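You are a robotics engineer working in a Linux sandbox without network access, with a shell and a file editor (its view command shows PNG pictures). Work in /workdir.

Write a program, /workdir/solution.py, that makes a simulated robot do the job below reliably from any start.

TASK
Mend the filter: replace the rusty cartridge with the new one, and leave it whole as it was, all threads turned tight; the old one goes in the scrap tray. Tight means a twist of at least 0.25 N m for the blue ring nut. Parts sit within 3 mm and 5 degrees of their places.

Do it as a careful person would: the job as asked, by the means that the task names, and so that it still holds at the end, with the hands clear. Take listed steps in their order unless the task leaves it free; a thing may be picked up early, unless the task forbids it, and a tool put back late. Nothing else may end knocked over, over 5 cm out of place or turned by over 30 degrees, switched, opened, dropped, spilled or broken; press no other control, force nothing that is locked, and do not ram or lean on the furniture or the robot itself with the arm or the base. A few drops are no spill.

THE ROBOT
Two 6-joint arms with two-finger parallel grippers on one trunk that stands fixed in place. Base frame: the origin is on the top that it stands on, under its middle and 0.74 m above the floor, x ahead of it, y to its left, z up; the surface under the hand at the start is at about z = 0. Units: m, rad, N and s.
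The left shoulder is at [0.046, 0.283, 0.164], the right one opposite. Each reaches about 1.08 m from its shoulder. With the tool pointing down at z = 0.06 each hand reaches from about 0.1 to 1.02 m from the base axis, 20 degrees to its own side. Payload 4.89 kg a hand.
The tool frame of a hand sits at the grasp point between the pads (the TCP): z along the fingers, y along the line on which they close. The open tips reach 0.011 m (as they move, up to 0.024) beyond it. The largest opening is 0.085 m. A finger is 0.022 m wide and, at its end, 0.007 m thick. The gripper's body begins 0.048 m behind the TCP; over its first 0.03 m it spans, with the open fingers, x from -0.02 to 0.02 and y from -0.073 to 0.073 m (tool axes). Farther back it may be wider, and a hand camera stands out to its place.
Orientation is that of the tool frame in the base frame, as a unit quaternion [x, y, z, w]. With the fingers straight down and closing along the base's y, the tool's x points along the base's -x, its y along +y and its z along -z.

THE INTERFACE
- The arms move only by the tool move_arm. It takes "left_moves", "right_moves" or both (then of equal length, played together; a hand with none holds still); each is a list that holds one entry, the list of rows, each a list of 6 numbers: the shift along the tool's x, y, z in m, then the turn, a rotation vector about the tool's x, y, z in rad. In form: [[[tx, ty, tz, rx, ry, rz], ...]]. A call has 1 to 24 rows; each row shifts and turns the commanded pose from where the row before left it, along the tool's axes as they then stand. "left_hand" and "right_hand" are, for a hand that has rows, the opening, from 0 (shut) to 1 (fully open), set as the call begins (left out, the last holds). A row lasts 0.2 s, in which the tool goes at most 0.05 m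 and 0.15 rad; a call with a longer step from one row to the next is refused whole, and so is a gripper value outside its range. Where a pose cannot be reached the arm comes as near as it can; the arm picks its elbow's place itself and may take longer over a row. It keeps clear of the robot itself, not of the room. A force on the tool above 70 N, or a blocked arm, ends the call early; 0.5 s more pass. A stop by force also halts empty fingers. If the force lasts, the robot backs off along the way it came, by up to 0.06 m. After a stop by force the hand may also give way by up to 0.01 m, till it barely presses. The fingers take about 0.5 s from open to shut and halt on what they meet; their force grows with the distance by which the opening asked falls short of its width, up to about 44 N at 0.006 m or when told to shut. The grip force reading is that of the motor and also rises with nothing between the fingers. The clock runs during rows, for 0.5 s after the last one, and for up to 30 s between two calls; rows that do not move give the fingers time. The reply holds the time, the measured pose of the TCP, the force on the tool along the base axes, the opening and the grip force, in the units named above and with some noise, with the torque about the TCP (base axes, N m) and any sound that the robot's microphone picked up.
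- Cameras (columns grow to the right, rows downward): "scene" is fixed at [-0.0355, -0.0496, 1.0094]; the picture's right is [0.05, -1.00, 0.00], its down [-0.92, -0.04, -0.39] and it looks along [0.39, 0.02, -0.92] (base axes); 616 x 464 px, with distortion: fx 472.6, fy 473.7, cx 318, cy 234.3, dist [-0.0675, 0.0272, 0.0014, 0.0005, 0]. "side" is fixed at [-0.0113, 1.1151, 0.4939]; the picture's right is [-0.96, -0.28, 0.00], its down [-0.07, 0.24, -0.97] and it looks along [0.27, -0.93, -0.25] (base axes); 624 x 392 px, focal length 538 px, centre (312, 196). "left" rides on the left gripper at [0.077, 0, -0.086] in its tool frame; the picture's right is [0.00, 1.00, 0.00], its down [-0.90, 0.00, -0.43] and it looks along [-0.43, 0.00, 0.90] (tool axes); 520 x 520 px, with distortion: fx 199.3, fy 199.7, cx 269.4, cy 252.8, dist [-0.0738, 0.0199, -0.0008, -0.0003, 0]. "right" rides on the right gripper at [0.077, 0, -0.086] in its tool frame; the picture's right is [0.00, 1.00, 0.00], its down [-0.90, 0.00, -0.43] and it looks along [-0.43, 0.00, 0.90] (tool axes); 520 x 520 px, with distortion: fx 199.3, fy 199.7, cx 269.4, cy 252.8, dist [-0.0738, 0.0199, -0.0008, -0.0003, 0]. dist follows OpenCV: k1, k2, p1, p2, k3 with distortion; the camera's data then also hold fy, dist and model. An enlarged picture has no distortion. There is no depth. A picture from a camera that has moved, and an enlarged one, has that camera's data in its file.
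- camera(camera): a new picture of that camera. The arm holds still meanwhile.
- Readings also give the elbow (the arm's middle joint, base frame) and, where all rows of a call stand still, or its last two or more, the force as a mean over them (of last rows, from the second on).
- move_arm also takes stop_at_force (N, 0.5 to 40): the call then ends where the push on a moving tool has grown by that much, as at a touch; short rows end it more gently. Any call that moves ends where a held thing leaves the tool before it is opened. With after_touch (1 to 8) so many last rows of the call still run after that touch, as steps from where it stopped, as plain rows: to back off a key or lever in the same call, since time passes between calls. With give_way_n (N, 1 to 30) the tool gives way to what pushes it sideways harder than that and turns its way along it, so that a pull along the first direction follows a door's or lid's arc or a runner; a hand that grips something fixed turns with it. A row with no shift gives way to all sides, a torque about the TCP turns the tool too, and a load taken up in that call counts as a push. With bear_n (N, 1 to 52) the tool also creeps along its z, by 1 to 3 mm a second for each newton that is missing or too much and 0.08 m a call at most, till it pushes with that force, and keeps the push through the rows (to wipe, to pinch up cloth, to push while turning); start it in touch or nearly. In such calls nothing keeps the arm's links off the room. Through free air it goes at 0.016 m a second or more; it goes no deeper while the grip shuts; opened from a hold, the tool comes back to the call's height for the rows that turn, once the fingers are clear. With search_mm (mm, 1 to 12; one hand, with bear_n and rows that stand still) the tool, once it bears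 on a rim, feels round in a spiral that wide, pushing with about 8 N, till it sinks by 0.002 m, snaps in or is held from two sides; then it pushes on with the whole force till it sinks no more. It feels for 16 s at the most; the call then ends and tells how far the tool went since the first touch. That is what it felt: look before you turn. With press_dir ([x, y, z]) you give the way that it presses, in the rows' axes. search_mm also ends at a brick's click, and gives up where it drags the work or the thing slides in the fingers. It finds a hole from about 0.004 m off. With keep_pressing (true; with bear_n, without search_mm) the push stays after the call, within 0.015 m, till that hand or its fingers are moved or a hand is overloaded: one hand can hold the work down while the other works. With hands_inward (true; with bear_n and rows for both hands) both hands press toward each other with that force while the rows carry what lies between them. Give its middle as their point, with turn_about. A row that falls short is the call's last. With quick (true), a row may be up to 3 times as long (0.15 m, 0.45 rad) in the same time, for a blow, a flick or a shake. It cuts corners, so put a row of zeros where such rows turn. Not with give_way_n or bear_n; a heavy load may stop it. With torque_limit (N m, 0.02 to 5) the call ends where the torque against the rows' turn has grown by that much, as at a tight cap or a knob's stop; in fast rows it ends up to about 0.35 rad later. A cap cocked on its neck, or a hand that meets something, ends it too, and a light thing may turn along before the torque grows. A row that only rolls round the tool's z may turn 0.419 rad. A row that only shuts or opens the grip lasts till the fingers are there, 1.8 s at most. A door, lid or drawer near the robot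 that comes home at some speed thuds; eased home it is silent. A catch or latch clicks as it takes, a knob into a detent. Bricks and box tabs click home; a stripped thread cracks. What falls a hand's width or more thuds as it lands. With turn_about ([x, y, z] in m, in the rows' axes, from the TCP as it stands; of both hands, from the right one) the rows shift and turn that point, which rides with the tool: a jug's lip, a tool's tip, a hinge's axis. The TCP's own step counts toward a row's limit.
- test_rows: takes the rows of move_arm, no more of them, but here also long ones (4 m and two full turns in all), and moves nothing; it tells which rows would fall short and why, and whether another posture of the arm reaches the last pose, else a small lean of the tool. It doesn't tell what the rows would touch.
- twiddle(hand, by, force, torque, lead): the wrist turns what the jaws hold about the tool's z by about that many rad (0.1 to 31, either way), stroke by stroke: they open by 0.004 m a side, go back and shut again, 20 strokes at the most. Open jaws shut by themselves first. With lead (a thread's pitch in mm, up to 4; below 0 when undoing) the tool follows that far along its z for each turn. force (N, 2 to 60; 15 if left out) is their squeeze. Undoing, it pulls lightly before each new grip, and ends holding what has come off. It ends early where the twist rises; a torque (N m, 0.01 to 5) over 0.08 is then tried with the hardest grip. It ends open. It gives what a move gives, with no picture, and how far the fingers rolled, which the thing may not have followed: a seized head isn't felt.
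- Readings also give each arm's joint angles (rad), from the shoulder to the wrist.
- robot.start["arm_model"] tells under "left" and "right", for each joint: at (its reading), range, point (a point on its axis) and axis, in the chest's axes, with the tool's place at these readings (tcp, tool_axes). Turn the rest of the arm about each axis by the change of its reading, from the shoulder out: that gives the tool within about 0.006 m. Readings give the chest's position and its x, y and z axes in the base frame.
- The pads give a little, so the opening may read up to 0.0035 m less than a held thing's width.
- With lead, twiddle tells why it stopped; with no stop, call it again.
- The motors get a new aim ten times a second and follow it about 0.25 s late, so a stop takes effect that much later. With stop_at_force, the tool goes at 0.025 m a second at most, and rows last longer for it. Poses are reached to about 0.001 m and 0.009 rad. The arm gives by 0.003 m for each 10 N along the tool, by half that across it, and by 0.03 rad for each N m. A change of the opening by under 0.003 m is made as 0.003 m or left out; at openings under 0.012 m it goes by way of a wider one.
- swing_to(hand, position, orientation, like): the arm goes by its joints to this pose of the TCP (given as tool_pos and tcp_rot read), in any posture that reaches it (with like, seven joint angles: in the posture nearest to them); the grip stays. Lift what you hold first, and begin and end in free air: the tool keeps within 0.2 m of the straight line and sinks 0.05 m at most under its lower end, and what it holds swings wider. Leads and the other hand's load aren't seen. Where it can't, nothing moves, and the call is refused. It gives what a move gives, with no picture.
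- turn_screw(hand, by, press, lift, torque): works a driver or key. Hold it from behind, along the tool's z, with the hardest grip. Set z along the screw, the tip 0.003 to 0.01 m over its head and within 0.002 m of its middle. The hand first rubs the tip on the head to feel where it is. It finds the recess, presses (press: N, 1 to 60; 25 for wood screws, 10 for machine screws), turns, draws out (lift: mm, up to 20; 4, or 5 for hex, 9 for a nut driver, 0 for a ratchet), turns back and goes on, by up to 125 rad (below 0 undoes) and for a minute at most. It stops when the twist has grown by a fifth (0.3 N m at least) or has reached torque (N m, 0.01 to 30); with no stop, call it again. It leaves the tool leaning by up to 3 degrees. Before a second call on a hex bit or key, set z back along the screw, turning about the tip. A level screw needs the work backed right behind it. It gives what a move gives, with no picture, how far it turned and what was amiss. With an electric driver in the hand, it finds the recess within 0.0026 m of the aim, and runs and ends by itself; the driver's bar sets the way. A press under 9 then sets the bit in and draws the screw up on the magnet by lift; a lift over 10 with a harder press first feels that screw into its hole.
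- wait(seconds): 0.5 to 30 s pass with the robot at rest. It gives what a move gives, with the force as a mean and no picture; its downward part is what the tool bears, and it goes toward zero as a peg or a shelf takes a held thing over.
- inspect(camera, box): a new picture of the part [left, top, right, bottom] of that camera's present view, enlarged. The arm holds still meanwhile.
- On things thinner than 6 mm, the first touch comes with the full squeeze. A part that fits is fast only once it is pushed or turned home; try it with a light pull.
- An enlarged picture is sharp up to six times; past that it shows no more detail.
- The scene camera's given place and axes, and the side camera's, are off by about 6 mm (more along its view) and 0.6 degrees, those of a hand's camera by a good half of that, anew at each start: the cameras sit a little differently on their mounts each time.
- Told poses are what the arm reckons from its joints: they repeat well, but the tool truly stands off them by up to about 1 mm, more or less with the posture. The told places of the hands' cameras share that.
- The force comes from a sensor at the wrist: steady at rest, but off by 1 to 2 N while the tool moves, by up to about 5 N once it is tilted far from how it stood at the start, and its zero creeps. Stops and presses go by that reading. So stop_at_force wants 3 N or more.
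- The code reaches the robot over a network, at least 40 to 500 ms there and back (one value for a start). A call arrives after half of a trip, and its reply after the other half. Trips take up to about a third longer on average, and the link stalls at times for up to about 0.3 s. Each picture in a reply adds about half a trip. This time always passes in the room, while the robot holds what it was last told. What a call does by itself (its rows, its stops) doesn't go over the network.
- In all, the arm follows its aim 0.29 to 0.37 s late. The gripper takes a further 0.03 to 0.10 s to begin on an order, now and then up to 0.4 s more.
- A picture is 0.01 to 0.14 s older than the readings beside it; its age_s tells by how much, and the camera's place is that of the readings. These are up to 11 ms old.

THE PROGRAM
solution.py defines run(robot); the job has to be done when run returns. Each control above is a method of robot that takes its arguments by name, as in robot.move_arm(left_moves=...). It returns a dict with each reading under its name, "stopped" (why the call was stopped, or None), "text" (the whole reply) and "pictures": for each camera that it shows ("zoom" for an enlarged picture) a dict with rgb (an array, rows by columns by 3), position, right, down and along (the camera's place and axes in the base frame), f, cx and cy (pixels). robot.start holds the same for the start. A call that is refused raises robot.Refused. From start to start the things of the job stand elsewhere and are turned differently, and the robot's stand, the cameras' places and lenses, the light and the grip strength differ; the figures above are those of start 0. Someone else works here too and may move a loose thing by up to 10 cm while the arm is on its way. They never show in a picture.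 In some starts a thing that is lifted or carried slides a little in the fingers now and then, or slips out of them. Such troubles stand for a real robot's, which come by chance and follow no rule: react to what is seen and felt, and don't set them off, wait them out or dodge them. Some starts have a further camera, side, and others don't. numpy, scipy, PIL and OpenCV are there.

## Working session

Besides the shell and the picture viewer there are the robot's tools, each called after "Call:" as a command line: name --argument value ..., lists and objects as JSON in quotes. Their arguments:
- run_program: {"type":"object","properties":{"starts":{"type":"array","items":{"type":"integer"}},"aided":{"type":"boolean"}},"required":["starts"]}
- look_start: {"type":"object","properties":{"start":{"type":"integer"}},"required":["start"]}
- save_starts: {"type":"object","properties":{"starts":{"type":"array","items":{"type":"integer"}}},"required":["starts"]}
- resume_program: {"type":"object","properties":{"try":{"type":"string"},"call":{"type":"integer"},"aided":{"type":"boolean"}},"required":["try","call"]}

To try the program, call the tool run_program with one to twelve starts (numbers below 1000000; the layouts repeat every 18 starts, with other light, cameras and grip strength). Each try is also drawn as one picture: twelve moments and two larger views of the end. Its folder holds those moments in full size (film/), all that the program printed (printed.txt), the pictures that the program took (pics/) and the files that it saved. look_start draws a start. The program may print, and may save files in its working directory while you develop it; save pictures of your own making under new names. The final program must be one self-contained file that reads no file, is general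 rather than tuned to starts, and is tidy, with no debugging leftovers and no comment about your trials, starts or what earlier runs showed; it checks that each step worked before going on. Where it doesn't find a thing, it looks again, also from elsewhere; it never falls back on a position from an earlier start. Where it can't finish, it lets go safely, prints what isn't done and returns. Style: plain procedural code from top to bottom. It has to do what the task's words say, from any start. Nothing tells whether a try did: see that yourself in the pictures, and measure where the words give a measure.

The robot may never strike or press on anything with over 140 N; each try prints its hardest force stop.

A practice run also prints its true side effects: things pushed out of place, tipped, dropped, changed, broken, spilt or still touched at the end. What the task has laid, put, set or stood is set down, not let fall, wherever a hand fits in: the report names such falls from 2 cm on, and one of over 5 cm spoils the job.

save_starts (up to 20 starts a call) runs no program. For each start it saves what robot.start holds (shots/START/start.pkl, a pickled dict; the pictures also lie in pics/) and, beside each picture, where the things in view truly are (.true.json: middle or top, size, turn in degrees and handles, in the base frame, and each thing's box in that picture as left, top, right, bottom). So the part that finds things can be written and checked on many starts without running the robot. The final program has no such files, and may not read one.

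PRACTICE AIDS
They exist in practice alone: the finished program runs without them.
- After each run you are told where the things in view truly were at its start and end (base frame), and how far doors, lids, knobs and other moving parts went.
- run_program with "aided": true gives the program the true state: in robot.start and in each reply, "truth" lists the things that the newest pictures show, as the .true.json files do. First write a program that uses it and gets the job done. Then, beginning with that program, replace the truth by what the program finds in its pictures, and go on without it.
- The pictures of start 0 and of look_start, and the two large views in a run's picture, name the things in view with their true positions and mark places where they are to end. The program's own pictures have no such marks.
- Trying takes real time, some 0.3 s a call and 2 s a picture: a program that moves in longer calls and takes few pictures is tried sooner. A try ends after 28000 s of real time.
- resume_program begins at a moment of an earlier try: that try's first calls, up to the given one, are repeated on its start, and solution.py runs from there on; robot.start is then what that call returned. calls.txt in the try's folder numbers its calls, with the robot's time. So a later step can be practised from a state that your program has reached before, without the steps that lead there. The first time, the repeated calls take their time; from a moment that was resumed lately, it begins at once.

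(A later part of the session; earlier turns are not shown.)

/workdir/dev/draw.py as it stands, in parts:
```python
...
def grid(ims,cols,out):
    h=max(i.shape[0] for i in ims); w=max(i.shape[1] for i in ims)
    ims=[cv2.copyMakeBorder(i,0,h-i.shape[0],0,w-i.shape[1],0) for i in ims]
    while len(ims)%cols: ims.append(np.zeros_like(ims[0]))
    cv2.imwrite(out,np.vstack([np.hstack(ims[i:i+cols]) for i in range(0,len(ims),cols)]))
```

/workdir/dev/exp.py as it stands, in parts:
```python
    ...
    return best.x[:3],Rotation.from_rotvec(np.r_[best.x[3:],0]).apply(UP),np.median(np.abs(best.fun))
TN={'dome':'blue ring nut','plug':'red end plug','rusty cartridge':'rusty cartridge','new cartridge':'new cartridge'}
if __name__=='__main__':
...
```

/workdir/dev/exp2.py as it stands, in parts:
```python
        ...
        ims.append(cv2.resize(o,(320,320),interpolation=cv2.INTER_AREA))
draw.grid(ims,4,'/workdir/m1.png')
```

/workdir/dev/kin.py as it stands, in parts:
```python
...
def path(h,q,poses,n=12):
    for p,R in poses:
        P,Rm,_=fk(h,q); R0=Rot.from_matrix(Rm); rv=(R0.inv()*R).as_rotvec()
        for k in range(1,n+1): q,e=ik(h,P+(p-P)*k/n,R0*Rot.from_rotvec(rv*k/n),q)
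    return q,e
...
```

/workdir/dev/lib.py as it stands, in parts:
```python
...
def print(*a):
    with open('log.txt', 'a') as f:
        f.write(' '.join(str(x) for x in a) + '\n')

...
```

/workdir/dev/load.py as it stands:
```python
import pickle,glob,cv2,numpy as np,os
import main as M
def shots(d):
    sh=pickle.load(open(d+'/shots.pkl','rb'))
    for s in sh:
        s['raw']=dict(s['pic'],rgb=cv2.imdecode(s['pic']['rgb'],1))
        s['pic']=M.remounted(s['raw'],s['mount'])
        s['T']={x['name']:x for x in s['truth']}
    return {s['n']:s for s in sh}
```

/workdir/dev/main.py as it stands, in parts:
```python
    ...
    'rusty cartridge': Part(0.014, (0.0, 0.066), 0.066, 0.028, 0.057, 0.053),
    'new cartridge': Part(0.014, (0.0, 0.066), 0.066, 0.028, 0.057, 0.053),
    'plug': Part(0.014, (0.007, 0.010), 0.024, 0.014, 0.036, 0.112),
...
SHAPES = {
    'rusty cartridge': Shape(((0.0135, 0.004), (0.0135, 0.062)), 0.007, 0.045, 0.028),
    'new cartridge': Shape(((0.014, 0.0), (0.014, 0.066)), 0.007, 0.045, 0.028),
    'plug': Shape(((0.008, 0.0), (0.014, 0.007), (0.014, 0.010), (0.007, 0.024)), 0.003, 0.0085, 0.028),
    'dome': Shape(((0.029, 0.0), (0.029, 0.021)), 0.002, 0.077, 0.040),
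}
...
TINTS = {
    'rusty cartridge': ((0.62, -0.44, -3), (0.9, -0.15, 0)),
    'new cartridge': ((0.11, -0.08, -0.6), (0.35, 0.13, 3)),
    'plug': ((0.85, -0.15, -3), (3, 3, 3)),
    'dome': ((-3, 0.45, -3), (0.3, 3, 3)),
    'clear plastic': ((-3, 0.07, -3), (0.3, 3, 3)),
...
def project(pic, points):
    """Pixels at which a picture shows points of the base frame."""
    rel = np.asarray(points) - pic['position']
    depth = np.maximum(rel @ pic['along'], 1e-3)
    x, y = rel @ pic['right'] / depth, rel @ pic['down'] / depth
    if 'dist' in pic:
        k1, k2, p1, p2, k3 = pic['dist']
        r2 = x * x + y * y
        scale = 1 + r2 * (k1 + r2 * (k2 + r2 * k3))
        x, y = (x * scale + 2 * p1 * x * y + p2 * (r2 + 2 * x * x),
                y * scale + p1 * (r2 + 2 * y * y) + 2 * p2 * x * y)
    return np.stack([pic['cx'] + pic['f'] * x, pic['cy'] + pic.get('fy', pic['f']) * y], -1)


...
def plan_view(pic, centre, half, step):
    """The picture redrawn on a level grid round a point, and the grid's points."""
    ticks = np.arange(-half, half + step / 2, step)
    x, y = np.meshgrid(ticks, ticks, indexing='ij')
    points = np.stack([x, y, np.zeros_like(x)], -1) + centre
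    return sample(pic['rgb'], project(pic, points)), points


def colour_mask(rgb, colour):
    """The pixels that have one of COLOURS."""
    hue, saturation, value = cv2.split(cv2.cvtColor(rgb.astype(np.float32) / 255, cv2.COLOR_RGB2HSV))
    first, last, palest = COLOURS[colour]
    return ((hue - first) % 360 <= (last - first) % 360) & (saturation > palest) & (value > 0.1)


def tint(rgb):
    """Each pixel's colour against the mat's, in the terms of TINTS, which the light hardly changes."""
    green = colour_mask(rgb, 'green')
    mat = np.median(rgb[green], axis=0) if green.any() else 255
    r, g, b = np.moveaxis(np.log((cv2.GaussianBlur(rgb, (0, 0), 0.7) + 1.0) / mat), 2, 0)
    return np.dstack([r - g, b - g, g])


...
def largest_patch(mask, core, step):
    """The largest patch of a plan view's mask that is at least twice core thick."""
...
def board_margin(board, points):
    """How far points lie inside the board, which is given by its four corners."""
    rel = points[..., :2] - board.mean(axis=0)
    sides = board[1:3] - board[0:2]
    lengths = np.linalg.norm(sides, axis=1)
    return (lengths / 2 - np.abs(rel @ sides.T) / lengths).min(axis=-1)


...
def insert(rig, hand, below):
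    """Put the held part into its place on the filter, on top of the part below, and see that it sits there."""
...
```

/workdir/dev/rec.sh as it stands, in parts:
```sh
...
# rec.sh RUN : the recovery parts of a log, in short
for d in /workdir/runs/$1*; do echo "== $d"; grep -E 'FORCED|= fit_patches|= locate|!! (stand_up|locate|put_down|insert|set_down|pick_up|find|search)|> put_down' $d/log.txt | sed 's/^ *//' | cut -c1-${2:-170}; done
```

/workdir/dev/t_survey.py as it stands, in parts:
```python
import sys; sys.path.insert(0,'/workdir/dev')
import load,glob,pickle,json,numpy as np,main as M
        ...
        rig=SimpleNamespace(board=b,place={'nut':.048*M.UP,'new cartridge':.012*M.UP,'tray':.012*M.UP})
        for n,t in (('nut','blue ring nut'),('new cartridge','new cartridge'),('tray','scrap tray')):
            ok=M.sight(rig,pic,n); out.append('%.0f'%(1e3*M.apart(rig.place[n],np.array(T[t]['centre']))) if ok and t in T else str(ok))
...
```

```bash
cd /workdir; sed -n '/FORCED DROP rusty/,$p' runs/021_start37/log.txt | sed 's/; clear.*rusty/ rusty/; s/; scrap.*//' | cut -c1-210 | sed -n 1,75p
```

```text
  FORCED DROP rusty cartridge False 0.054
  #158 t310 r 3 [0.3023 -0.0719 0.1445] R[0.3 -0.2 -0.0] F [-0.2 0.0 -0.3] Tz 0.02 w 0.0368 gf 0.1 {'right_hand': 0.424} 
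  #159 t312 r 3 [0.3023 -0.0718 0.1445] R[0.3 -0.2 -0.0] F [-0.2 -0.4 -0.4] Tz 0.02 w 0.0221 gf 0.0 {'right_hand': 0.259} 
  !! scrap Failure('the rusty cartridge slipped out of the fingers')
> let_go 
  #160 t313 r 2 [0.3023 -0.0718 0.1445] R[0.3 -0.2 -0.0] F [-0.1 -0.3 -0.4] Tz 0.02 w 0.0368 gf 0.1 {'right_hand': 0.436} 
  #161 t315 r 6 [0.3026 -0.0717 0.2502] R[-0.2 0.1 -0.0] F [-0.4 -0.2 0.3] Tz 0.01 w 0.0368 gf 0.0  
> recover right rusty cartridge
  > locate right rusty cartridge
    #162 t316 r 3 [0.3025 -0.0719 0.2994] R[-0.2 0.1 -0.0] F [-0.4 -0.1 -0.3] Tz 0.02 w 0.0368 gf 0.1  
    #163 t318 r 2 [0.3430 -0.0713 0.3005] R[0.5 0.1 0.1] F [0.4 0.0 -0.6] Tz 0.02 w 0.0851 gf 0.0 {'right_hand': 1.0} 
    #164 camera {'camera': 'right'} new [0.222, 0.195, 0.045] 0; red [0.44, 0.04, 0.024] 0 rusty [0.301, -0.1, 0.026] 90; brass [0.3, 0.005, 0.042] 0; water [0.35, 0.005, 0.011] 0
    #165 t320 r 4 [0.3769 -0.1711 0.3008] R[0.0 0.1 0.1] F [0.3 -0.1 -0.3] Tz 0.02 w 0.0851 gf 0.2  
    #166 t322 r 3 [0.3781 -0.1713 0.2505] R[-0.1 -0.2 0.1] F [0.2 0.4 0.7] Tz 0.03 w 0.0851 gf 0.0  
    #167 inspect {'camera': 'right', 'box': [230, 71, 402, 243]} new [0.222, 0.195, 0.045] 0; red [0.44, 0.04, 0.024] 0 rusty [0.301, -0.1, 0.026] 90
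    #168 t324 r 4 [0.3164 -0.1008 0.2496] R[-0.1 -0.5 0.1] F [0.8 -0.6 -0.3] Tz 0.01 w 0.0851 gf 0.0  
    #169 inspect {'camera': 'right', 'box': [188, 121, 346, 279]} new [0.222, 0.195, 0.045] 0; red [0.44, 0.04, 0.024] 0 rusty [0.301, -0.1, 0.026] 90; brass [0.3, 0.005, 0.042] 0
    #170 t326 r 4 [0.3775 -0.0317 0.2496] R[0.1 0.2 -0.5] F [-0.2 -0.6 -0.6] Tz 0.04 w 0.0851 gf 0.0  
    #171 inspect {'camera': 'right', 'box': [132, 74, 303, 245]} new [0.222, 0.195, 0.045] 0; red [0.44, 0.04, 0.024] 0 rusty [0.301, -0.1, 0.026] 90; brass [0.3, 0.005, 0.042] 0; water [0.35, 0.005, 0.011] 0
    = fit_patches ((, ), (, ), (, )) rusty cartridge [0.3001 -0.1011 0.0270] -> ([0.2856 -0.1705 0.0251], [0.9963 -0.0857 0.0000])
  = locate right rusty cartridge -> ([0.2856 -0.1705 0.0251], [0.9963 -0.0857 0.0000])
> scrap right rusty cartridge
  > search right tray
    #172 t328 r 3 [0.3782 -0.0317 0.2998] R[0.2 0.2 -0.5] F [0.4 -1.0 -0.2] Tz 0.01 w 0.0851 gf 0.1  
    #173 t330 r 6 [0.3457 -0.2209 0.3007] R[-0.2 0.2 0.1] F [-0.4 0.3 -0.4] Tz 0.02 w 0.0851 gf 0.1 {'right_hand': 1.0} 
    #174 camera {'camera': 'right'} new [0.222, 0.195, 0.045] 0; red [0.44, 0.04, 0.024] 0 rusty [0.301, -0.1, 0.026] 90
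    = spot tray [0.3640 0.0180 0.0120] 0.4000 0.0020 -> ([0.3070 -0.2230 0.0120], 0.9104)
  !! scrap Failure('the rusty cartridge is not in the tray')
> let_go 
  #175 t332 r 2 [0.3458 -0.2207 0.3008] R[-0.3 0.2 0.1] F [-0.5 0.3 -0.4] Tz 0.02 w 0.0851 gf 0.1 {'right_hand': 1.0} 
  #176 t333 r 2 [0.3458 -0.2207 0.3008] R[-0.3 0.2 0.1] F [-0.5 0.3 -0.4] Tz 0.03 w 0.0851 gf 0.0  
> recover right rusty cartridge
  > locate right rusty cartridge
    #177 t334 r 2 [0.3855 -0.2215 0.2997] R[0.3 -0.2 0.1] F [-0.2 0.0 -0.9] Tz 0.03 w 0.0851 gf 0.0 {'right_hand': 1.0} 
    #178 camera {'camera': 'right'} new [0.222, 0.195, 0.045] 0; red [0.44, 0.04, 0.024] 0 rusty [0.301, -0.1, 0.026] 90
    #179 t336 r 3 [0.3824 -0.2878 0.3006] R[-0.2 0.2 0.1] F [0.0 0.7 0.4] Tz 0.01 w 0.0851 gf 0.1  
    #180 t337 r 3 [0.3817 -0.2888 0.2497] R[-0.2 -0.1 -0.3] F [0.2 0.1 0.1] Tz 0.05 w 0.0851 gf 0.1  
    #181 inspect {'camera': 'right', 'box': [230, 72, 402, 244]} new [0.222, 0.195, 0.045] 0; red [0.44, 0.04, 0.024] 0 rusty [0.301, -0.1, 0.026] 90
    #182 t339 r 4 [0.3222 -0.2184 0.2503] R[0.3 -0.1 0.1] F [-0.6 0.1 0.1] Tz 0.01 w 0.0851 gf 0.0  
    #183 inspect {'camera': 'right', 'box': [187, 122, 344, 279]} new [0.222, 0.195, 0.045] 0; red [0.44, 0.04, 0.024] 0 rusty [0.301, -0.1, 0.026] 90
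    #184 t341 r 4 [0.3822 -0.1484 0.2493] R[-0.1 0.2 -0.0] F [0.3 0.3 0.5] Tz 0.02 w 0.0851 gf 0.1  
    #185 inspect {'camera': 'right', 'box': [132, 74, 303, 245]} new [0.222, 0.195, 0.045] 0; red [0.44, 0.04, 0.024] 0 rusty [0.301, -0.1, 0.026] 90
    = fit_patches ((, ), (, ), (, )) rusty cartridge [0.3052 -0.2185 0.0270] -> ([0.2712 -0.2193 0.1238], [0.9835 0.0685 -0.1674])
  = locate right rusty cartridge -> ([0.3361 -0.2148 0.1128], [-0.9835 -0.0685 0.1674])
  > stand_up right rusty cartridge [0.3361 -0.2148 0.1128] [-0.9835 -0.0685 0.1674]
    #186 t344 r 4 [0.2923 -0.2181 0.2502] R[-0.1 -0.2 1.8] F [-0.4 0.5 0.4] Tz 0.02 w 0.0465 gf 0.0 {'right_hand': 0.541} 
    #187 t345 r 2 [0.2922 -0.2181 0.2501] R[0.2 0.2 4.2] F [0.7 -0.1 -0.2] Tz 0.01 w 0.0465 gf 0.0  
    #188 t346 r 3 [0.2916 -0.2182 0.1952] R[-0.4 -0.2 3.7] F [0.2 0.1 0.4] Tz 0.02 w 0.0465 gf 0.1  
    #189 t350 r 16 [0.2919 -0.2183 0.1350] R[-0.4 -0.2 3.7] F [0.1 -0.2 0.0] Tz 0.02 w 0.0465 gf 0.0 {'stop_at_force': 4} 
    #190 t352 r 4 [0.2919 -0.2183 0.1350] R[-0.4 -0.2 3.7] F [0.1 -0.2 0.2] Tz 0.01 w 0.0223 gf 0.1 {'right_hand': 0.259} 
    !! stand_up Failure('the rusty cartridge was not gripped')
  !! recover Failure('the rusty cartridge was not gripped')
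> let_go 
  #191 t354 r 2 [0.2919 -0.2183 0.1350] R[-0.4 -0.2 3.7] F [0.1 -0.3 0.2] Tz 0.01 w 0.0373 gf 0.1 {'right_hand': 0.439} 
  #192 t356 r 6 [0.2915 -0.2183 0.2505] R[-0.4 -0.2 3.7] F [-0.6 0.5 0.3] Tz 0.01 w 0.0373 gf 0.1  
> recover right rusty cartridge
  > locate right rusty cartridge
    #193 t357 r 3 [0.2919 -0.2183 0.2999] R[-0.4 -0.2 3.7] F [-0.4 0.0 0.4] Tz 0.02 w 0.0373 gf 0.1  
    #194 t358 r 2 [0.3321 -0.2186 0.2994] R[0.3 0.1 0.1] F [-0.5 -0.1 0.6] Tz 0.03 w 0.0849 gf 0.1 {'right_hand': 1.0} 
    #195 camera {'camera': 'right'} new [0.222, 0.195, 0.045] 0; red [0.44, 0.04, 0.024] 0 rusty [0.301, -0.1, 0.026] 90
    #196 t360 r 3 [0.3871 -0.2881 0.3003] R[-0.1 0.0 0.1] F [-0.7 0.0 -0.4] Tz 0.02 w 0.0849 gf 0.1  
    #197 t362 r 3 [0.3873 -0.2883 0.2495] R[-0.2 -0.1 0.1] F [0.1 -0.5 0.3] Tz 0.03 w 0.0849 gf 0.2  
    #198 inspect {'camera': 'right', 'box': [231, 72, 402, 244]} new [0.222, 0.195, 0.045] 0; red [0.44, 0.04, 0.024] 0 rusty [0.301, -0.1, 0.026] 90
    #199 t363 r 4 [0.3272 -0.2183 0.2504] R[0.3 0.0 0.0] F [0.4 -0.7 0.1] Tz 0.04 w 0.0849 gf 0.1  
    #200 inspect {'camera': 'right', 'box': [188, 122, 344, 279]} new [0.222, 0.195, 0.045] 0; red [0.44, 0.04, 0.024] 0 rusty [0.301, -0.1, 0.026] 90
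    #201 t365 r 4 [0.3874 -0.1483 0.2501] R[0.0 0.2 0.0] F [-0.3 -0.4 -0.7] Tz 0.03 w 0.0849 gf 0.1  
    #202 inspect {'camera': 'right', 'box': [132, 74, 303, 245]} new [0.222, 0.195, 0.045] 0; red [0.44, 0.04, 0.024] 0 rusty [0.301, -0.1, 0.026] 90
    = fit_patches ((, ), (, ), (, )) rusty cartridge [0.3103 -0.2184 0.0270] -> ([0.3373 -0.2179 0.1107], [-0.9800 -0.0043 0.1991])
  = locate right rusty cartridge -> ([0.2727 -0.2182 0.1238], [0.9800 0.0043 -0.1991])
  > stand_up right rusty cartridge [0.2727 -0.2182 0.1238] [0.9800 0.0043 -0.1991]
    #203 t370 r 13 [0.3164 -0.2184 0.2496] R[0.0 -0.2 89.1] F [-0.5 0.2 0.3] Tz 0.02 w 0.046 gf 0.1 {'right_hand': 0.541} 
    #204 t373 r 13 [0.3165 -0.2182 0.2501] R[0.1 -0.1 178.9] F [0.2 0.2 0.1] Tz 0.02 w 0.046 gf 0.0  
    #205 t375 r 3 [0.3169 -0.2182 0.1896] R[0.1 0.2 178.9] F [0.3 -0.5 1.1] Tz 0.02 w 0.046 gf 0.0  
    #206 t379 r 16 [0.3175 -0.2181 0.1301] R[-0.0 0.2 178.9] F [-0.1 -0.3 0.1] Tz 0.04 w 0.046 gf 0.1 {'stop_at_force': 4} 
    #207 t380 r 4 [0.3175 -0.2181 0.1301] R[-0.0 0.2 178.9] F [0.0 -0.4 -0.1] Tz 0.02 w 0.0221 gf 0.1 {'right_hand': 0.259} 
```

```bash
cd /workdir/dev; cat > masks.py <<'E'
# masks.py name run:n,n ... : plan views with the tint mask and the chosen patch
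import sys; sys.path.insert(0,'/workdir/dev')
import load,glob,cv2,numpy as np,draw,main as M
np.set_printoptions(precision=2,suppress=True,linewidth=200)
TN={'dome':'blue ring nut','plug':'red end plug'}
ims=[]
for a in sys.argv[1:]:
    name,r,ns=a.split(':'); name={'r':'rusty cartridge','n':'new cartridge','p':'plug','d':'dome'}[name]
    sh=load.shots(glob.glob('/workdir/runs/'+r+'*')[0])
    for n in map(int,ns.split(',')):
        s=sh[n]; pic=s['pic']; t=s['T'].get(TN.get(name,name))
        wide=s['kind']=='camera'
        near=np.r_[s['board'].mean(0),.027] if wide else pic['position']+pic['along']*(0.027-pic['position'][2])/pic['along'][2] if t is None else np.r_[t['centre'][:2],.027]
        half,step=(0.4,0.002) if wide else (0.12,0.001)
        rgb,pts=M.plan_view(pic,near,half,step); tt=M.tint(rgb); lo,hi=M.TINTS[name]
        m=((tt>lo)&(tt<hi)).all(2)&(M.board_margin(s['board'],pts)>0); p=M.largest_patch(m,M.SHAPES[name].core,step)
        o=rgb[...,::-1].copy(); o[m]=o[m]*.5+np.array([127,0,127]); 
        cv2.drawContours(o,cv2.findContours(p.astype(np.uint8),cv2.RETR_EXTERNAL,cv2.CHAIN_APPROX_NONE)[0],-1,(0,255,255),1)
        o=cv2.resize(o,(330,330)); cv2.putText(o,f'{r[-2:]}#{n}',(3,14),0,.5,(0,255,255),1); ims.append(o)
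        tr=M.apart; d=np.linalg.norm(pts[...,:2]-s['place']['tray'][:2],axis=2)<0.03
        print(r[-2:],n,'mat',np.median(rgb[M.colour_mask(rgb,'green')],axis=0),'tray',np.median(tt[d],axis=0) if d.any() else '', 'part',np.median(tt[np.linalg.norm(pts[...,:2]-t['centre'][:2],axis=2)<0.008],axis=0) if t else '')
draw.grid(ims,4,'/workdir/m1.png')
E
grep -A14 'FORCED' ../runs/021_start41/log.txt | grep -E 'camera|inspect' | cut -c1-60; grep -A60 'FORCED' ../runs/021_start41/log.txt | grep -E "#[0-9]+ (camera|inspect)" | awk '{printf "%s%s ",$1,$2}'; echo; grep -A40 'FORCED DROP rusty' ../runs/021_start36/log.txt | grep -E "#[0-9]+ (camera|inspect)" | awk '{printf "%s%s ",$1,$2}'; echo;  grep -A40 'FORCED DROP rusty' ../runs/021_start39/log.txt | grep -E "#[0-9]+ (camera|inspect)" | awk '{printf "%s%s ",$1,$2}'
```

```text
    #193 camera {'camera': 'left'} new [0.23, 0.059, 0.045] 
#193camera #196inspect #198inspect #200inspect #205camera #208camera #211inspect #213inspect #215inspect #225camera #228inspect 
#164camera #167inspect #169inspect #171inspect #181camera #184inspect 
#260camera #263inspect #265inspect #267inspect 
```

```bash
cd /workdir/dev; python masks.py r:021_start37:164,167,169,171 r:021_start36:164 r:021_start39:260,263,265 n:021_start41:193,211,213,215
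```

```text
37 164 mat [139. 168. 157.] tray [ 0.74 -0.52 -0.2 ] part [ 0.72 -0.34 -0.82]
37 167 mat [131. 158. 146.] tray [ 0.74 -0.47 -0.22] part [ 0.73 -0.34 -0.75]
37 169 mat [122.  149.  139.5] tray [ 0.74 -0.52 -0.14] part [ 0.72 -0.34 -0.7 ]
37 171 mat [117. 140. 129.] tray [ 0.75 -0.54 -0.17] part [ 0.75 -0.37 -0.77]
36 164 mat [124. 156. 151.] tray [ 0.71 -0.5  -0.15] part [ 0.5  -0.25 -1.49]
39 260 mat [121. 154. 147.] tray [ 0.74 -0.51 -0.13] part [ 0.75 -0.37 -0.76]
39 263 mat [130. 164. 155.] tray [ 0.72 -0.48 -0.23] part [ 0.72 -0.34 -0.8 ]
39 265 mat [125. 161. 153.] tray [ 0.25  0.05 -5.08] part [ 0.73 -0.34 -0.7 ]
41 193 mat [132. 164. 160.] tray [ 0.81 -0.47 -0.69] part [ 0.18  0.07 -0.88]
41 211 mat [129. 157. 151.] tray  part [ 0.21  0.02 -0.3 ]
41 213 mat [120. 149. 145.] tray  part [0.22 0.05 0.08]
41 215 mat [120. 145. 138.] tray  part [ 0.19  0.07 -0.49]
```

View /workdir/m1.png

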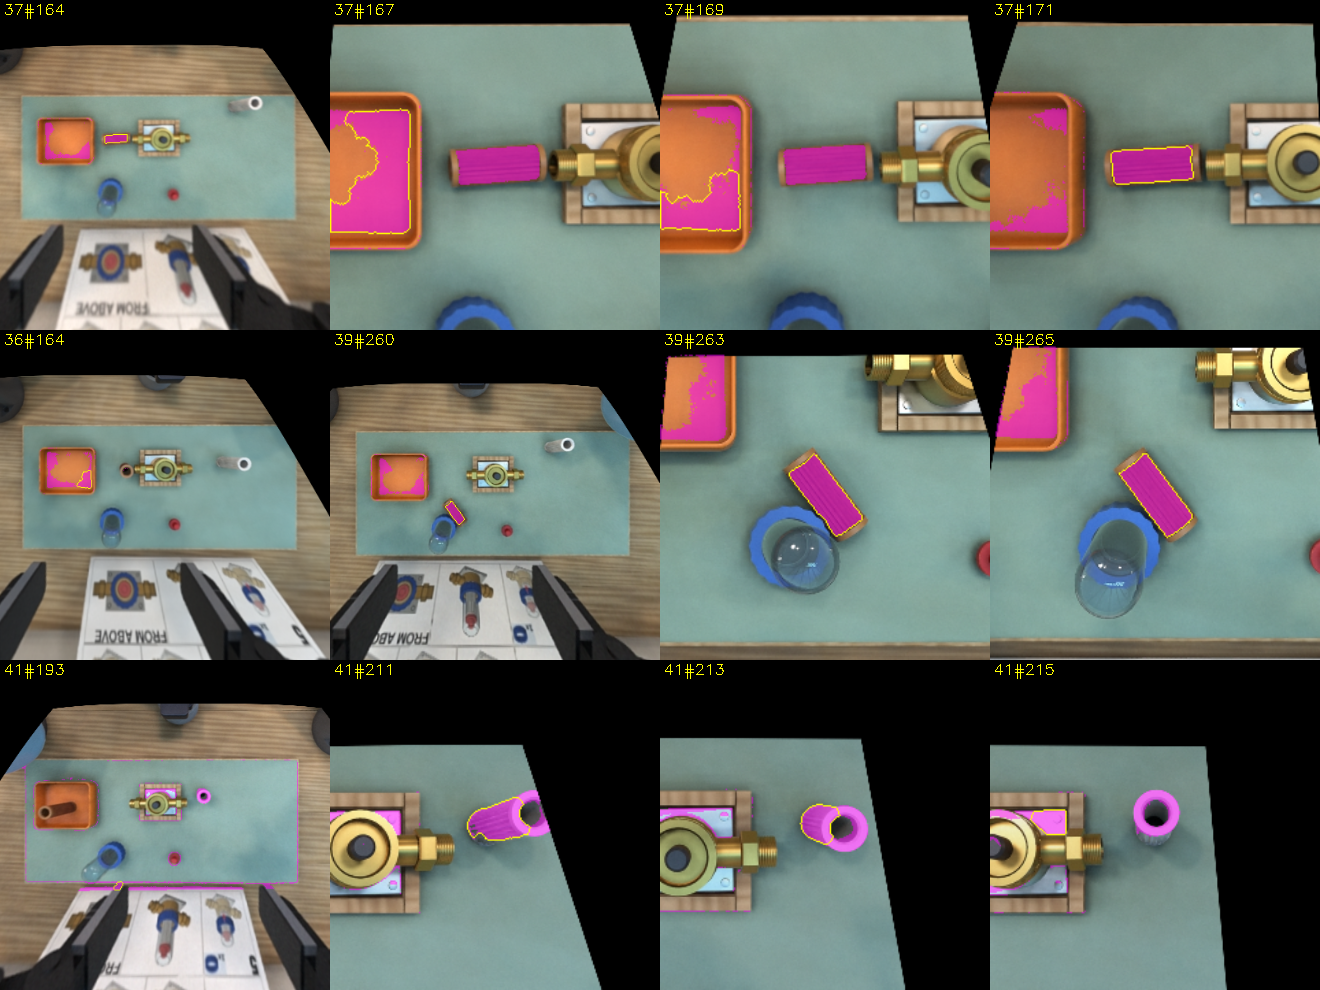

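```bash
cd /workdir && wc -l dev/main.py && sed -n 1,420p dev/main.py
```

```text
1008 dev/main.py
"""Mend the water filter: swap the rusty cartridge for the new one and close the filter tight."""
from collections import namedtuple
from types import SimpleNamespace

import cv2
import numpy as np
from scipy.optimize import least_squares
from scipy.spatial.transform import Rotation

UP = np.array([0.0, 0.0, 1.0])
DOWN = Rotation.from_quat([0, 1, 0, 0])
FULL_OPENING = 0.085
CAMERA_REACH = 0.077
ATTEMPTS = 5
UPRIGHT = np.cos(np.radians(25))

MAT_Z = 0.012
TRAY_FLOOR_Z = 0.016
TRAVEL_Z = 0.19
HIGH_Z = 0.25
SIDE = {'left': 1, 'right': -1}
REST = {hand: np.array([0.38, 0.42 * side, 0.35]) for hand, side in SIDE.items()}
OVERVIEW = np.array([0.42, 0.0, 0.38])

# Heights count from a part's foot. band is the cylinder whose outline is measured, grip the TCP's
# height on the part, and seat the foot's height on the filter. The dome goes by the nut that hangs on it.
Part = namedtuple('Part', 'radius band height width grip seat')
PARTS = {
    'spigot': Part(0.0075, (0.001, 0.019), 0.019, None, None, 0.053),
    'rusty cartridge': Part(0.014, (0.0, 0.066), 0.066, 0.028, 0.057, 0.053),
    'new cartridge': Part(0.014, (0.0, 0.066), 0.066, 0.028, 0.057, 0.053),
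    'plug': Part(0.014, (0.007, 0.010), 0.024, 0.014, 0.036, 0.112),
    'dome': Part(0.029, (0.0, 0.021), 0.091, 0.040, 0.063, 0.056),
    'nut': Part(0.029, (0.0, 0.021), 0.097, 0.058, 0.015, 0.048),
    'tray': Part(0.075, (0.0, 0.018), 0.030, None, None, None),
}

# For a part that has fallen: the circles (radius, height) round its coloured body, the least half
# thickness of that body in a picture, and the height and the width at which the fingers take it.
Shape = namedtuple('Shape', 'rims core pinch width')
SHAPES = {
    'rusty cartridge': Shape(((0.0135, 0.004), (0.0135, 0.062)), 0.007, 0.045, 0.028),
    'new cartridge': Shape(((0.014, 0.0), (0.014, 0.066)), 0.007, 0.045, 0.028),
    'plug': Shape(((0.008, 0.0), (0.014, 0.007), (0.014, 0.010), (0.007, 0.024)), 0.003, 0.0085, 0.028),
    'dome': Shape(((0.029, 0.0), (0.029, 0.021)), 0.002, 0.077, 0.040),
}

# Places on the mat, from the filter's axis: where parts wait, and where a hand has room to lie level.
PARKING = {'dome': (0.13, -0.12), 'plug': (0.14, 0.035), 'rusty cartridge': (0.0, -0.14), 'new cartridge': (0.0, 0.15)}
RIGHTING = {'left': (0.12, 0.24), 'right': (0.14, -0.26)}

# First and last hue, and least saturation.
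COLOURS = {'green': (95, 200, 0.07), 'blue': (205, 255, 0.33), 'red': (315, 10, 0.2), 'orange': (10, 38, 0.5),
           'brown': (5, 42, 0.2), 'brass': (25, 100, 0.25)}
# Least and greatest logarithm of red by green, blue by green, and green, each against the mat's.
TINTS = {
    'rusty cartridge': ((0.62, -0.44, -3), (0.9, -0.15, 0)),
    'new cartridge': ((0.11, -0.08, -0.6), (0.35, 0.13, 3)),
    'plug': ((0.85, -0.15, -3), (3, 3, 3)),
    'dome': ((-3, 0.45, -3), (0.3, 3, 3)),
    'clear plastic': ((-3, 0.07, -3), (0.3, 3, 3)),
}

PITCH = 0.002
THREAD_TURNS = 4.0
NUT_TILT = np.radians(45)
NUT_PINCH = 0.010
STROKE = np.radians([-65, 85])
TWIST = 0.5


class Failure(Exception):
    """A step did not work."""


# Pictures

def project(pic, points):
    """Pixels at which a picture shows points of the base frame."""
    rel = np.asarray(points) - pic['position']
    depth = np.maximum(rel @ pic['along'], 1e-3)
    x, y = rel @ pic['right'] / depth, rel @ pic['down'] / depth
    if 'dist' in pic:
        k1, k2, p1, p2, k3 = pic['dist']
        r2 = x * x + y * y
        scale = 1 + r2 * (k1 + r2 * (k2 + r2 * k3))
        x, y = (x * scale + 2 * p1 * x * y + p2 * (r2 + 2 * x * x),
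                y * scale + p1 * (r2 + 2 * y * y) + 2 * p2 * x * y)
    return np.stack([pic['cx'] + pic['f'] * x, pic['cy'] + pic.get('fy', pic['f']) * y], -1)


def sample(image, pixels):
    """Interpolated values of an image at a two-dimensional array of pixels; zero outside."""
    return cv2.remap(image, np.clip(pixels, -1e4, 1e4).astype(np.float32), None, cv2.INTER_LINEAR)


def remounted(pic, mount):
    """The picture with its camera shifted and turned, in the camera's own axes."""
    axes = np.column_stack([pic['right'], pic['down'], pic['along']])
    right, down, along = (axes @ Rotation.from_rotvec(mount[3:]).as_matrix()).T
    return dict(pic, position=pic['position'] + axes @ mount[:3], right=right, down=down, along=along)


def plan_view(pic, centre, half, step):
    """The picture redrawn on a level grid round a point, and the grid's points."""
    ticks = np.arange(-half, half + step / 2, step)
    x, y = np.meshgrid(ticks, ticks, indexing='ij')
    points = np.stack([x, y, np.zeros_like(x)], -1) + centre
    return sample(pic['rgb'], project(pic, points)), points


def colour_mask(rgb, colour):
    """The pixels that have one of COLOURS."""
    hue, saturation, value = cv2.split(cv2.cvtColor(rgb.astype(np.float32) / 255, cv2.COLOR_RGB2HSV))
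    first, last, palest = COLOURS[colour]
    return ((hue - first) % 360 <= (last - first) % 360) & (saturation > palest) & (value > 0.1)


def tint(rgb):
    """Each pixel's colour against the mat's, in the terms of TINTS, which the light hardly changes."""
    green = colour_mask(rgb, 'green')
    mat = np.median(rgb[green], axis=0) if green.any() else 255
    r, g, b = np.moveaxis(np.log((cv2.GaussianBlur(rgb, (0, 0), 0.7) + 1.0) / mat), 2, 0)
    return np.dstack([r - g, b - g, g])


def ring_kernel(inner, outer, step):
    """A ring between two radii, in cells of a plan view."""
    ticks = np.arange(-np.ceil(outer / step), np.ceil(outer / step) + 1) * step
    distance = np.hypot(*np.meshgrid(ticks, ticks))
    return ((distance >= inner) & (distance <= outer)).astype(np.uint8)


def ring_mean(image, inner, outer, step):
    """For each cell of a plan view, the mean of the image over a ring round it."""
    kernel = ring_kernel(inner, outer, step)
    return cv2.filter2D(image.astype(np.float32), -1, kernel / kernel.sum(), borderType=cv2.BORDER_CONSTANT)


def largest_patch(mask, core, step):
    """The largest patch of a plan view's mask that is at least twice core thick."""
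    mask = cv2.morphologyEx(mask.astype(np.uint8), cv2.MORPH_CLOSE, ring_kernel(0, 0.002, step))
    thick = cv2.morphologyEx(mask, cv2.MORPH_OPEN, ring_kernel(0, core, step))
    count, labels, stats, _ = cv2.connectedComponentsWithStats(thick)
    if count > 1:
        thick[labels != 1 + np.argmax(stats[1:, cv2.CC_STAT_AREA])] = 0
    return cv2.dilate(thick, ring_kernel(0, 0.003, step)) & mask > 0


def likeness(rgb, name, step):
    """How much each cell of a plan view looks like the middle of a part, about 1 at best."""
    if name in ('nut', 'dome'):
        blue = colour_mask(rgb, 'blue')
        return ring_mean(blue, 0.022, 0.028, step) - ring_mean(blue, 0.036, 0.042, step)
    if name == 'plug':
        red = colour_mask(rgb, 'red')
        return ring_mean(red, 0, 0.013, step) - ring_mean(red, 0.017, 0.023, step)
    if name == 'spigot':
        brass = colour_mask(rgb, 'brass')
        return ring_mean(brass, 0.012, 0.018, step) - ring_mean(brass, 0, 0.007, step)
    if name == 'tray':
        orange = colour_mask(rgb, 'orange')
        return ring_mean(orange, 0.03, 0.066, step) - ring_mean(orange, 0.085, 0.095, step)
    if name == 'rusty cartridge':
        ring = cv2.erode(rgb[..., 0], ring_kernel(0.0105, 0.012, step)).astype(np.float32)
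        brown = ring_mean(colour_mask(rgb, 'brown'), 0.009, 0.013, step)
        return 2 * brown * (ring - ring_mean(rgb[..., 0], 0, 0.006, step)) / (ring + 30)
    white = rgb.min(axis=2)
    ring = ring_mean(white, 0.009, 0.013, step)
    beside = np.maximum(ring_mean(white, 0, 0.006, step), ring_mean(white, 0.016, 0.021, step))
    return 2 * (ring - beside) / (ring + 30)


def spot(pic, name, near, half, step, board=None):
    """The likeliest place of a standing part's foot within half of near, and its likeness."""
    rise = PARTS[name].band[1] * UP
    rgb, points = plan_view(pic, near + rise, half + PARTS[name].radius + 0.02, step)
    score = likeness(rgb, name, step) * (np.abs(points - near - rise).max(axis=2) <= half)
    if board is not None:
        score = score * (board_margin(board, points) > 0)
    best = np.unravel_index(np.argmax(score), score.shape)
    return points[best] - rise, score[best]


def board_margin(board, points):
    """How far points lie inside the board, which is given by its four corners."""
    rel = points[..., :2] - board.mean(axis=0)
    sides = board[1:3] - board[0:2]
    lengths = np.linalg.norm(sides, axis=1)
    return (lengths / 2 - np.abs(rel @ sides.T) / lengths).min(axis=-1)


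def find_board(pic):
    """The corners of the green work board, or None if the picture does not show it whole."""
    rgb, points = plan_view(pic, np.array([0.35, 0.0, MAT_Z]), 0.6, 0.004)
    green = points[largest_patch(colour_mask(rgb, 'green'), 0.006, 0.004)]
    if len(green) == 0:
        return None
    box = cv2.minAreaRect(green[:, :2].astype(np.float32))
    return cv2.boxPoints(box) if np.allclose(sorted(box[1]), (0.32, 0.70), rtol=0.2) else None


def patch(pic, board, colour, core, near, half, step):
    """The points, level with near and within half of it, at which a picture shows a thing of that tint."""
    rgb, points = plan_view(pic, near, half, step)
    least, greatest = TINTS[colour]
    tints = tint(rgb)
    mask = ((tints > least) & (tints < greatest)).all(axis=2) & (board_margin(board, points) > 0)
    return points[largest_patch(mask, core, step)]


def fit_patches(views, name, near):
    """The foot and the axis with which a part, resting on the mat if it can, fills its patches in all views."""
    angles = np.linspace(0, 2 * np.pi, 32, endpoint=False)
    compass = np.array([np.cos(angles), np.sin(angles)])
    middle = np.mean([height for _, height in SHAPES[name].rims])
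    rims = np.vstack([np.c_[radius * compass.T, np.full(32, height - middle)] for radius, height in SHAPES[name].rims])
    extents = [(project(pic, seen) @ compass).max(axis=0) for pic, seen in views]

    def misses(unknown):
        points = unknown[:3] + Rotation.from_rotvec(np.r_[unknown[3:], 0]).apply(rims)
        errors = [[4 * (points[:, 2].min() - MAT_Z)]]
        for (pic, _), extent in zip(views, extents):
            distance = (near - pic['position']) @ pic['along']
            errors.append(((project(pic, points) @ compass).max(axis=0) - extent) * distance / pic['f'])
        return np.concatenate(errors)

    fits = [least_squares(misses, np.r_[near, lean * way], loss='soft_l1', f_scale=0.001, x_scale='jac', max_nfev=60)
            for lean in (0.4, 1.6, 2.7) for way in compass.T[::4]]
    best = min(fits, key=lambda fit: fit.cost).x
    axis = Rotation.from_rotvec(np.r_[best[3:], 0]).apply(UP)
    return best[:3] - middle * axis, axis


def edge_image(rgb, name):
    """An image in which the part's outline stands out."""
    r, g, b = cv2.split(cv2.GaussianBlur(rgb.astype(np.float32), (0, 0), 1.5))
    total = r + g + b + 30
    if name in ('nut', 'dome'):
        return (b - r) / total
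    if name == 'plug':
        return (r - 2 * g + b) / total
    return cv2.merge([0.2 * np.log(total), (r - g) / total, (b - g) / total])


def outline(eye, name, foot):
    """Points on the outline of a standing part's band as seen from eye, and the outline's direction there."""
    radius, (bottom, top) = PARTS[name].radius, PARTS[name].band
    angles = np.linspace(0, 2 * np.pi, 90, endpoint=False)
    out = np.column_stack([np.cos(angles), np.sin(angles), np.zeros(90)])
    along = np.cross(UP, out)
    near = out @ (eye - foot) > radius
    points = foot + radius * out + np.where(near, bottom, top)[:, None] * UP
    for i in np.flatnonzero(near != np.roll(near, 1)):
        heights = np.arange(bottom + 0.002, top, 0.002)[:, None]
        points = np.vstack([points, foot + radius * out[i] + heights * UP])
        along = np.vstack([along, np.tile(-UP if near[i] else UP, (len(heights), 1))])
    return points, along


def trace(pic, image, points, along, reach):
    """The clear edges within reach (m) of outline points: those points, their edges' pixels and normals."""
    pixels = project(pic, points)
    tangent = project(pic, points + 1e-4 * along) - pixels
    normals = np.column_stack([-tangent[:, 1], tangent[:, 0]]) / np.linalg.norm(tangent, axis=1)[:, None]
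    per_metre = pic['f'] / np.mean((points - pic['position']) @ pic['along'])
    offsets = np.linspace(-1, 1, 41)
    rays = pixels[:, None] + offsets[:, None] * reach * per_metre * normals[:, None]
    gap = 0.0004 * per_metre * normals[:, None]
    step = sample(image, rays - gap) - sample(image, rays + gap)
    strength = np.linalg.norm(step, axis=2) if step.ndim == 3 else step
    best = np.argmax(strength * (1 - 0.4 * offsets ** 2), axis=1)
    rows = np.arange(len(points))
    inside = ((rays > 3) & (rays < np.array(image.shape[1::-1]) - 4)).all(axis=(1, 2))
    clear = inside & (strength[rows, best] > 0.025) & (np.abs(offsets[best]) < 1)
    return points[clear], rays[rows, best][clear], normals[clear] / per_metre


def fit_outline(pic, name, foot, free):
    """Shift a standing part onto the picture's edges; gives its foot and the share of its outline that fits.

    free is 2 for a shift along x and y, and 3 for one along z as well.
    """
    image = edge_image(pic['rgb'], name)
    ways = np.eye(3)[:free]
    for reach in (0.003, 0.0015, 0.001):
        points, along = outline(pic['position'], name, foot)
        seen, edges, normals = trace(pic, image, points, along, reach)
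        if len(seen) < 12:
            return foot, 0.0

        def misses(shift):
            return ((project(pic, seen + shift @ ways) - edges) * normals).sum(axis=1)

        best = least_squares(misses, np.zeros(free), loss='cauchy', f_scale=0.0004, x_scale='jac')
        foot = foot + best.x @ ways
    return foot, np.sum(np.abs(best.fun) < 0.0007) / len(points)


def camera_mount(views, name, foot):
    """The correction of a hand camera's mount under which its views agree on a part's place.

    Gives the correction, that place, and the misfit that is left, in units of the expected error.
    """
    rise = PARTS[name].band[1] * UP

    def misses(unknown):
        mount, point = unknown[:6], np.r_[unknown[6:], foot[2]] + rise
        errors = [mount[:3] / 0.004, mount[3:] / 0.006]
        for pic, seen in views:
            moved = remounted(pic, mount)
            distance = np.linalg.norm(seen + rise - pic['position'])
            errors.append((project(moved, point) - project(pic, seen + rise)) * distance / pic['f'] / 0.0002)
            errors.append([(np.linalg.norm(point - moved['position']) - distance) / 0.002])
        return np.concatenate(errors)

    best = least_squares(misses, np.r_[np.zeros(6), foot[:2]], x_scale=1e-3)
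    return best.x[:6], np.r_[best.x[6:], foot[2]], np.sqrt(np.mean(best.fun ** 2))


# Moves

def pose(rig, hand):
    """The TCP's position and rotation."""
    return np.array(rig.last[f'{hand}_tool_pos']), Rotation.from_quat(rig.last[f'{hand}_tcp_rot'])


def width(rig, hand):
    """The opening between the pads."""
    return rig.last[f'{hand}_gripper_width']


def apart(one, other):
    """The level distance between two points."""
    return np.linalg.norm(one[:2] - other[:2])


def facing(yaw, tilt=0.0):
    """The tool pointing down, tilted with its camera on top, and turned about the vertical."""
    return Rotation.from_euler('yz', [tilt, yaw]) * DOWN


def line(start, end, step):
    """Poses along the straight way between two poses, the last one twice so that the arm catches up."""
    shift, turn = end[0] - start[0], (start[1].inv() * end[1]).as_rotvec()
    count = int(np.ceil(max(np.linalg.norm(shift) / step, np.linalg.norm(turn) / 0.14, 1)))
    shares = np.arange(1, count + 1) / count
    return [(start[0] + shift * s, start[1] * Rotation.from_rotvec(turn * s)) for s in shares] + [end]


def follow(rig, hand, poses, opening=None, **options):
    """Play poses, from where the hand is now; gives why it stopped early, or None."""
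    poses = [pose(rig, hand)] + poses
    rows = [np.r_[r0.inv().apply(p1 - p0), (r0.inv() * r1).as_rotvec()].tolist()
            for (p0, r0), (p1, r1) in zip(poses, poses[1:])]
    if opening is not None:
        options[f'{hand}_hand'] = min(1.0, opening / FULL_OPENING)
    for first in range(0, len(rows), 24):
        rig.last = rig.robot.move_arm(**{f'{hand}_moves': [rows[first:first + 24]]}, **options)
        if rig.held and width(rig, hand) < rig.held_width - 0.003:
            name, rig.held = rig.held, None
            raise Failure(f'the {name} slipped out of the fingers')
        if rig.last['stopped']:
            return rig.last['stopped']
    return None


def stay(rig, hand, rows, opening=None, **options):
    """Keep the pose for some rows, while the fingers move or the tool presses."""
    follow(rig, hand, [pose(rig, hand)] * rows, opening, **options)


def go(rig, hand, position, rotation=DOWN, within=0.004, step=0.045, opening=None):
    """Go straight through free air to a pose, and correct until the hand is that near to it."""
    for _ in range(4):
        stopped = follow(rig, hand, line(pose(rig, hand), (position, rotation), step), opening)
        if stopped:
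            raise Failure(f'the {hand} hand was stopped: {stopped}')
        miss = np.linalg.norm(pose(rig, hand)[0] - position)
        if miss < within:
            return
    if miss > 0.005:
        raise Failure(f'the {hand} hand cannot reach {np.round(position, 3)}')


def travel(rig, hand, position, rotation=DOWN, over=TRAVEL_Z, step=0.045, **options):
    """Rise to at least the height over, cross, and sink to a pose."""
    here, turned = pose(rig, hand)
    if apart(here, position) > 0.015 or (turned.inv() * rotation).magnitude() > 0.1:
        height = max(here[2], position[2], over)
        if height > here[2] + 0.005:
            go(rig, hand, np.r_[here[:2], height], turned, 0.01, step)
        if (turned.inv() * rotation).magnitude() > 1.7:
            unwind(rig, hand)
        if height > position[2] + 0.005:
            go(rig, hand, np.r_[position[:2], height], rotation, 0.01, step)
    go(rig, hand, position, rotation, step=step, **options)


def yaw_of(rig, hand):
    """The hand's turn about the vertical, counted the way that the wrist has gone."""
    closing = pose(rig, hand)[1].apply([0, 1, 0])
    return within_roll(rig, hand, np.arctan2(-closing[0], closing[1]), np.pi)


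def within_roll(rig, hand, yaw, limit):
    """A yaw, or the nearest one to it, that lies within limit of the middle of the wrist's range."""
    middle = -SIDE[hand] * rig.last[f'{hand}_joint angles'][0]
    return middle + np.clip((yaw - middle + np.pi) % (2 * np.pi) - np.pi, -limit, limit)


def unwind(rig, hand):
    """Turn the hand back to pointing straight down, the way that it came."""
    position, yaw = pose(rig, hand)[0], yaw_of(rig, hand)
    for share in (0.5, 0.0):
        go(rig, hand, position, facing(share * yaw), 0.01)


def feel(rig, hand, position, force=4):
    """Go slowly to a place, and tell whether something was touched on the way."""
```

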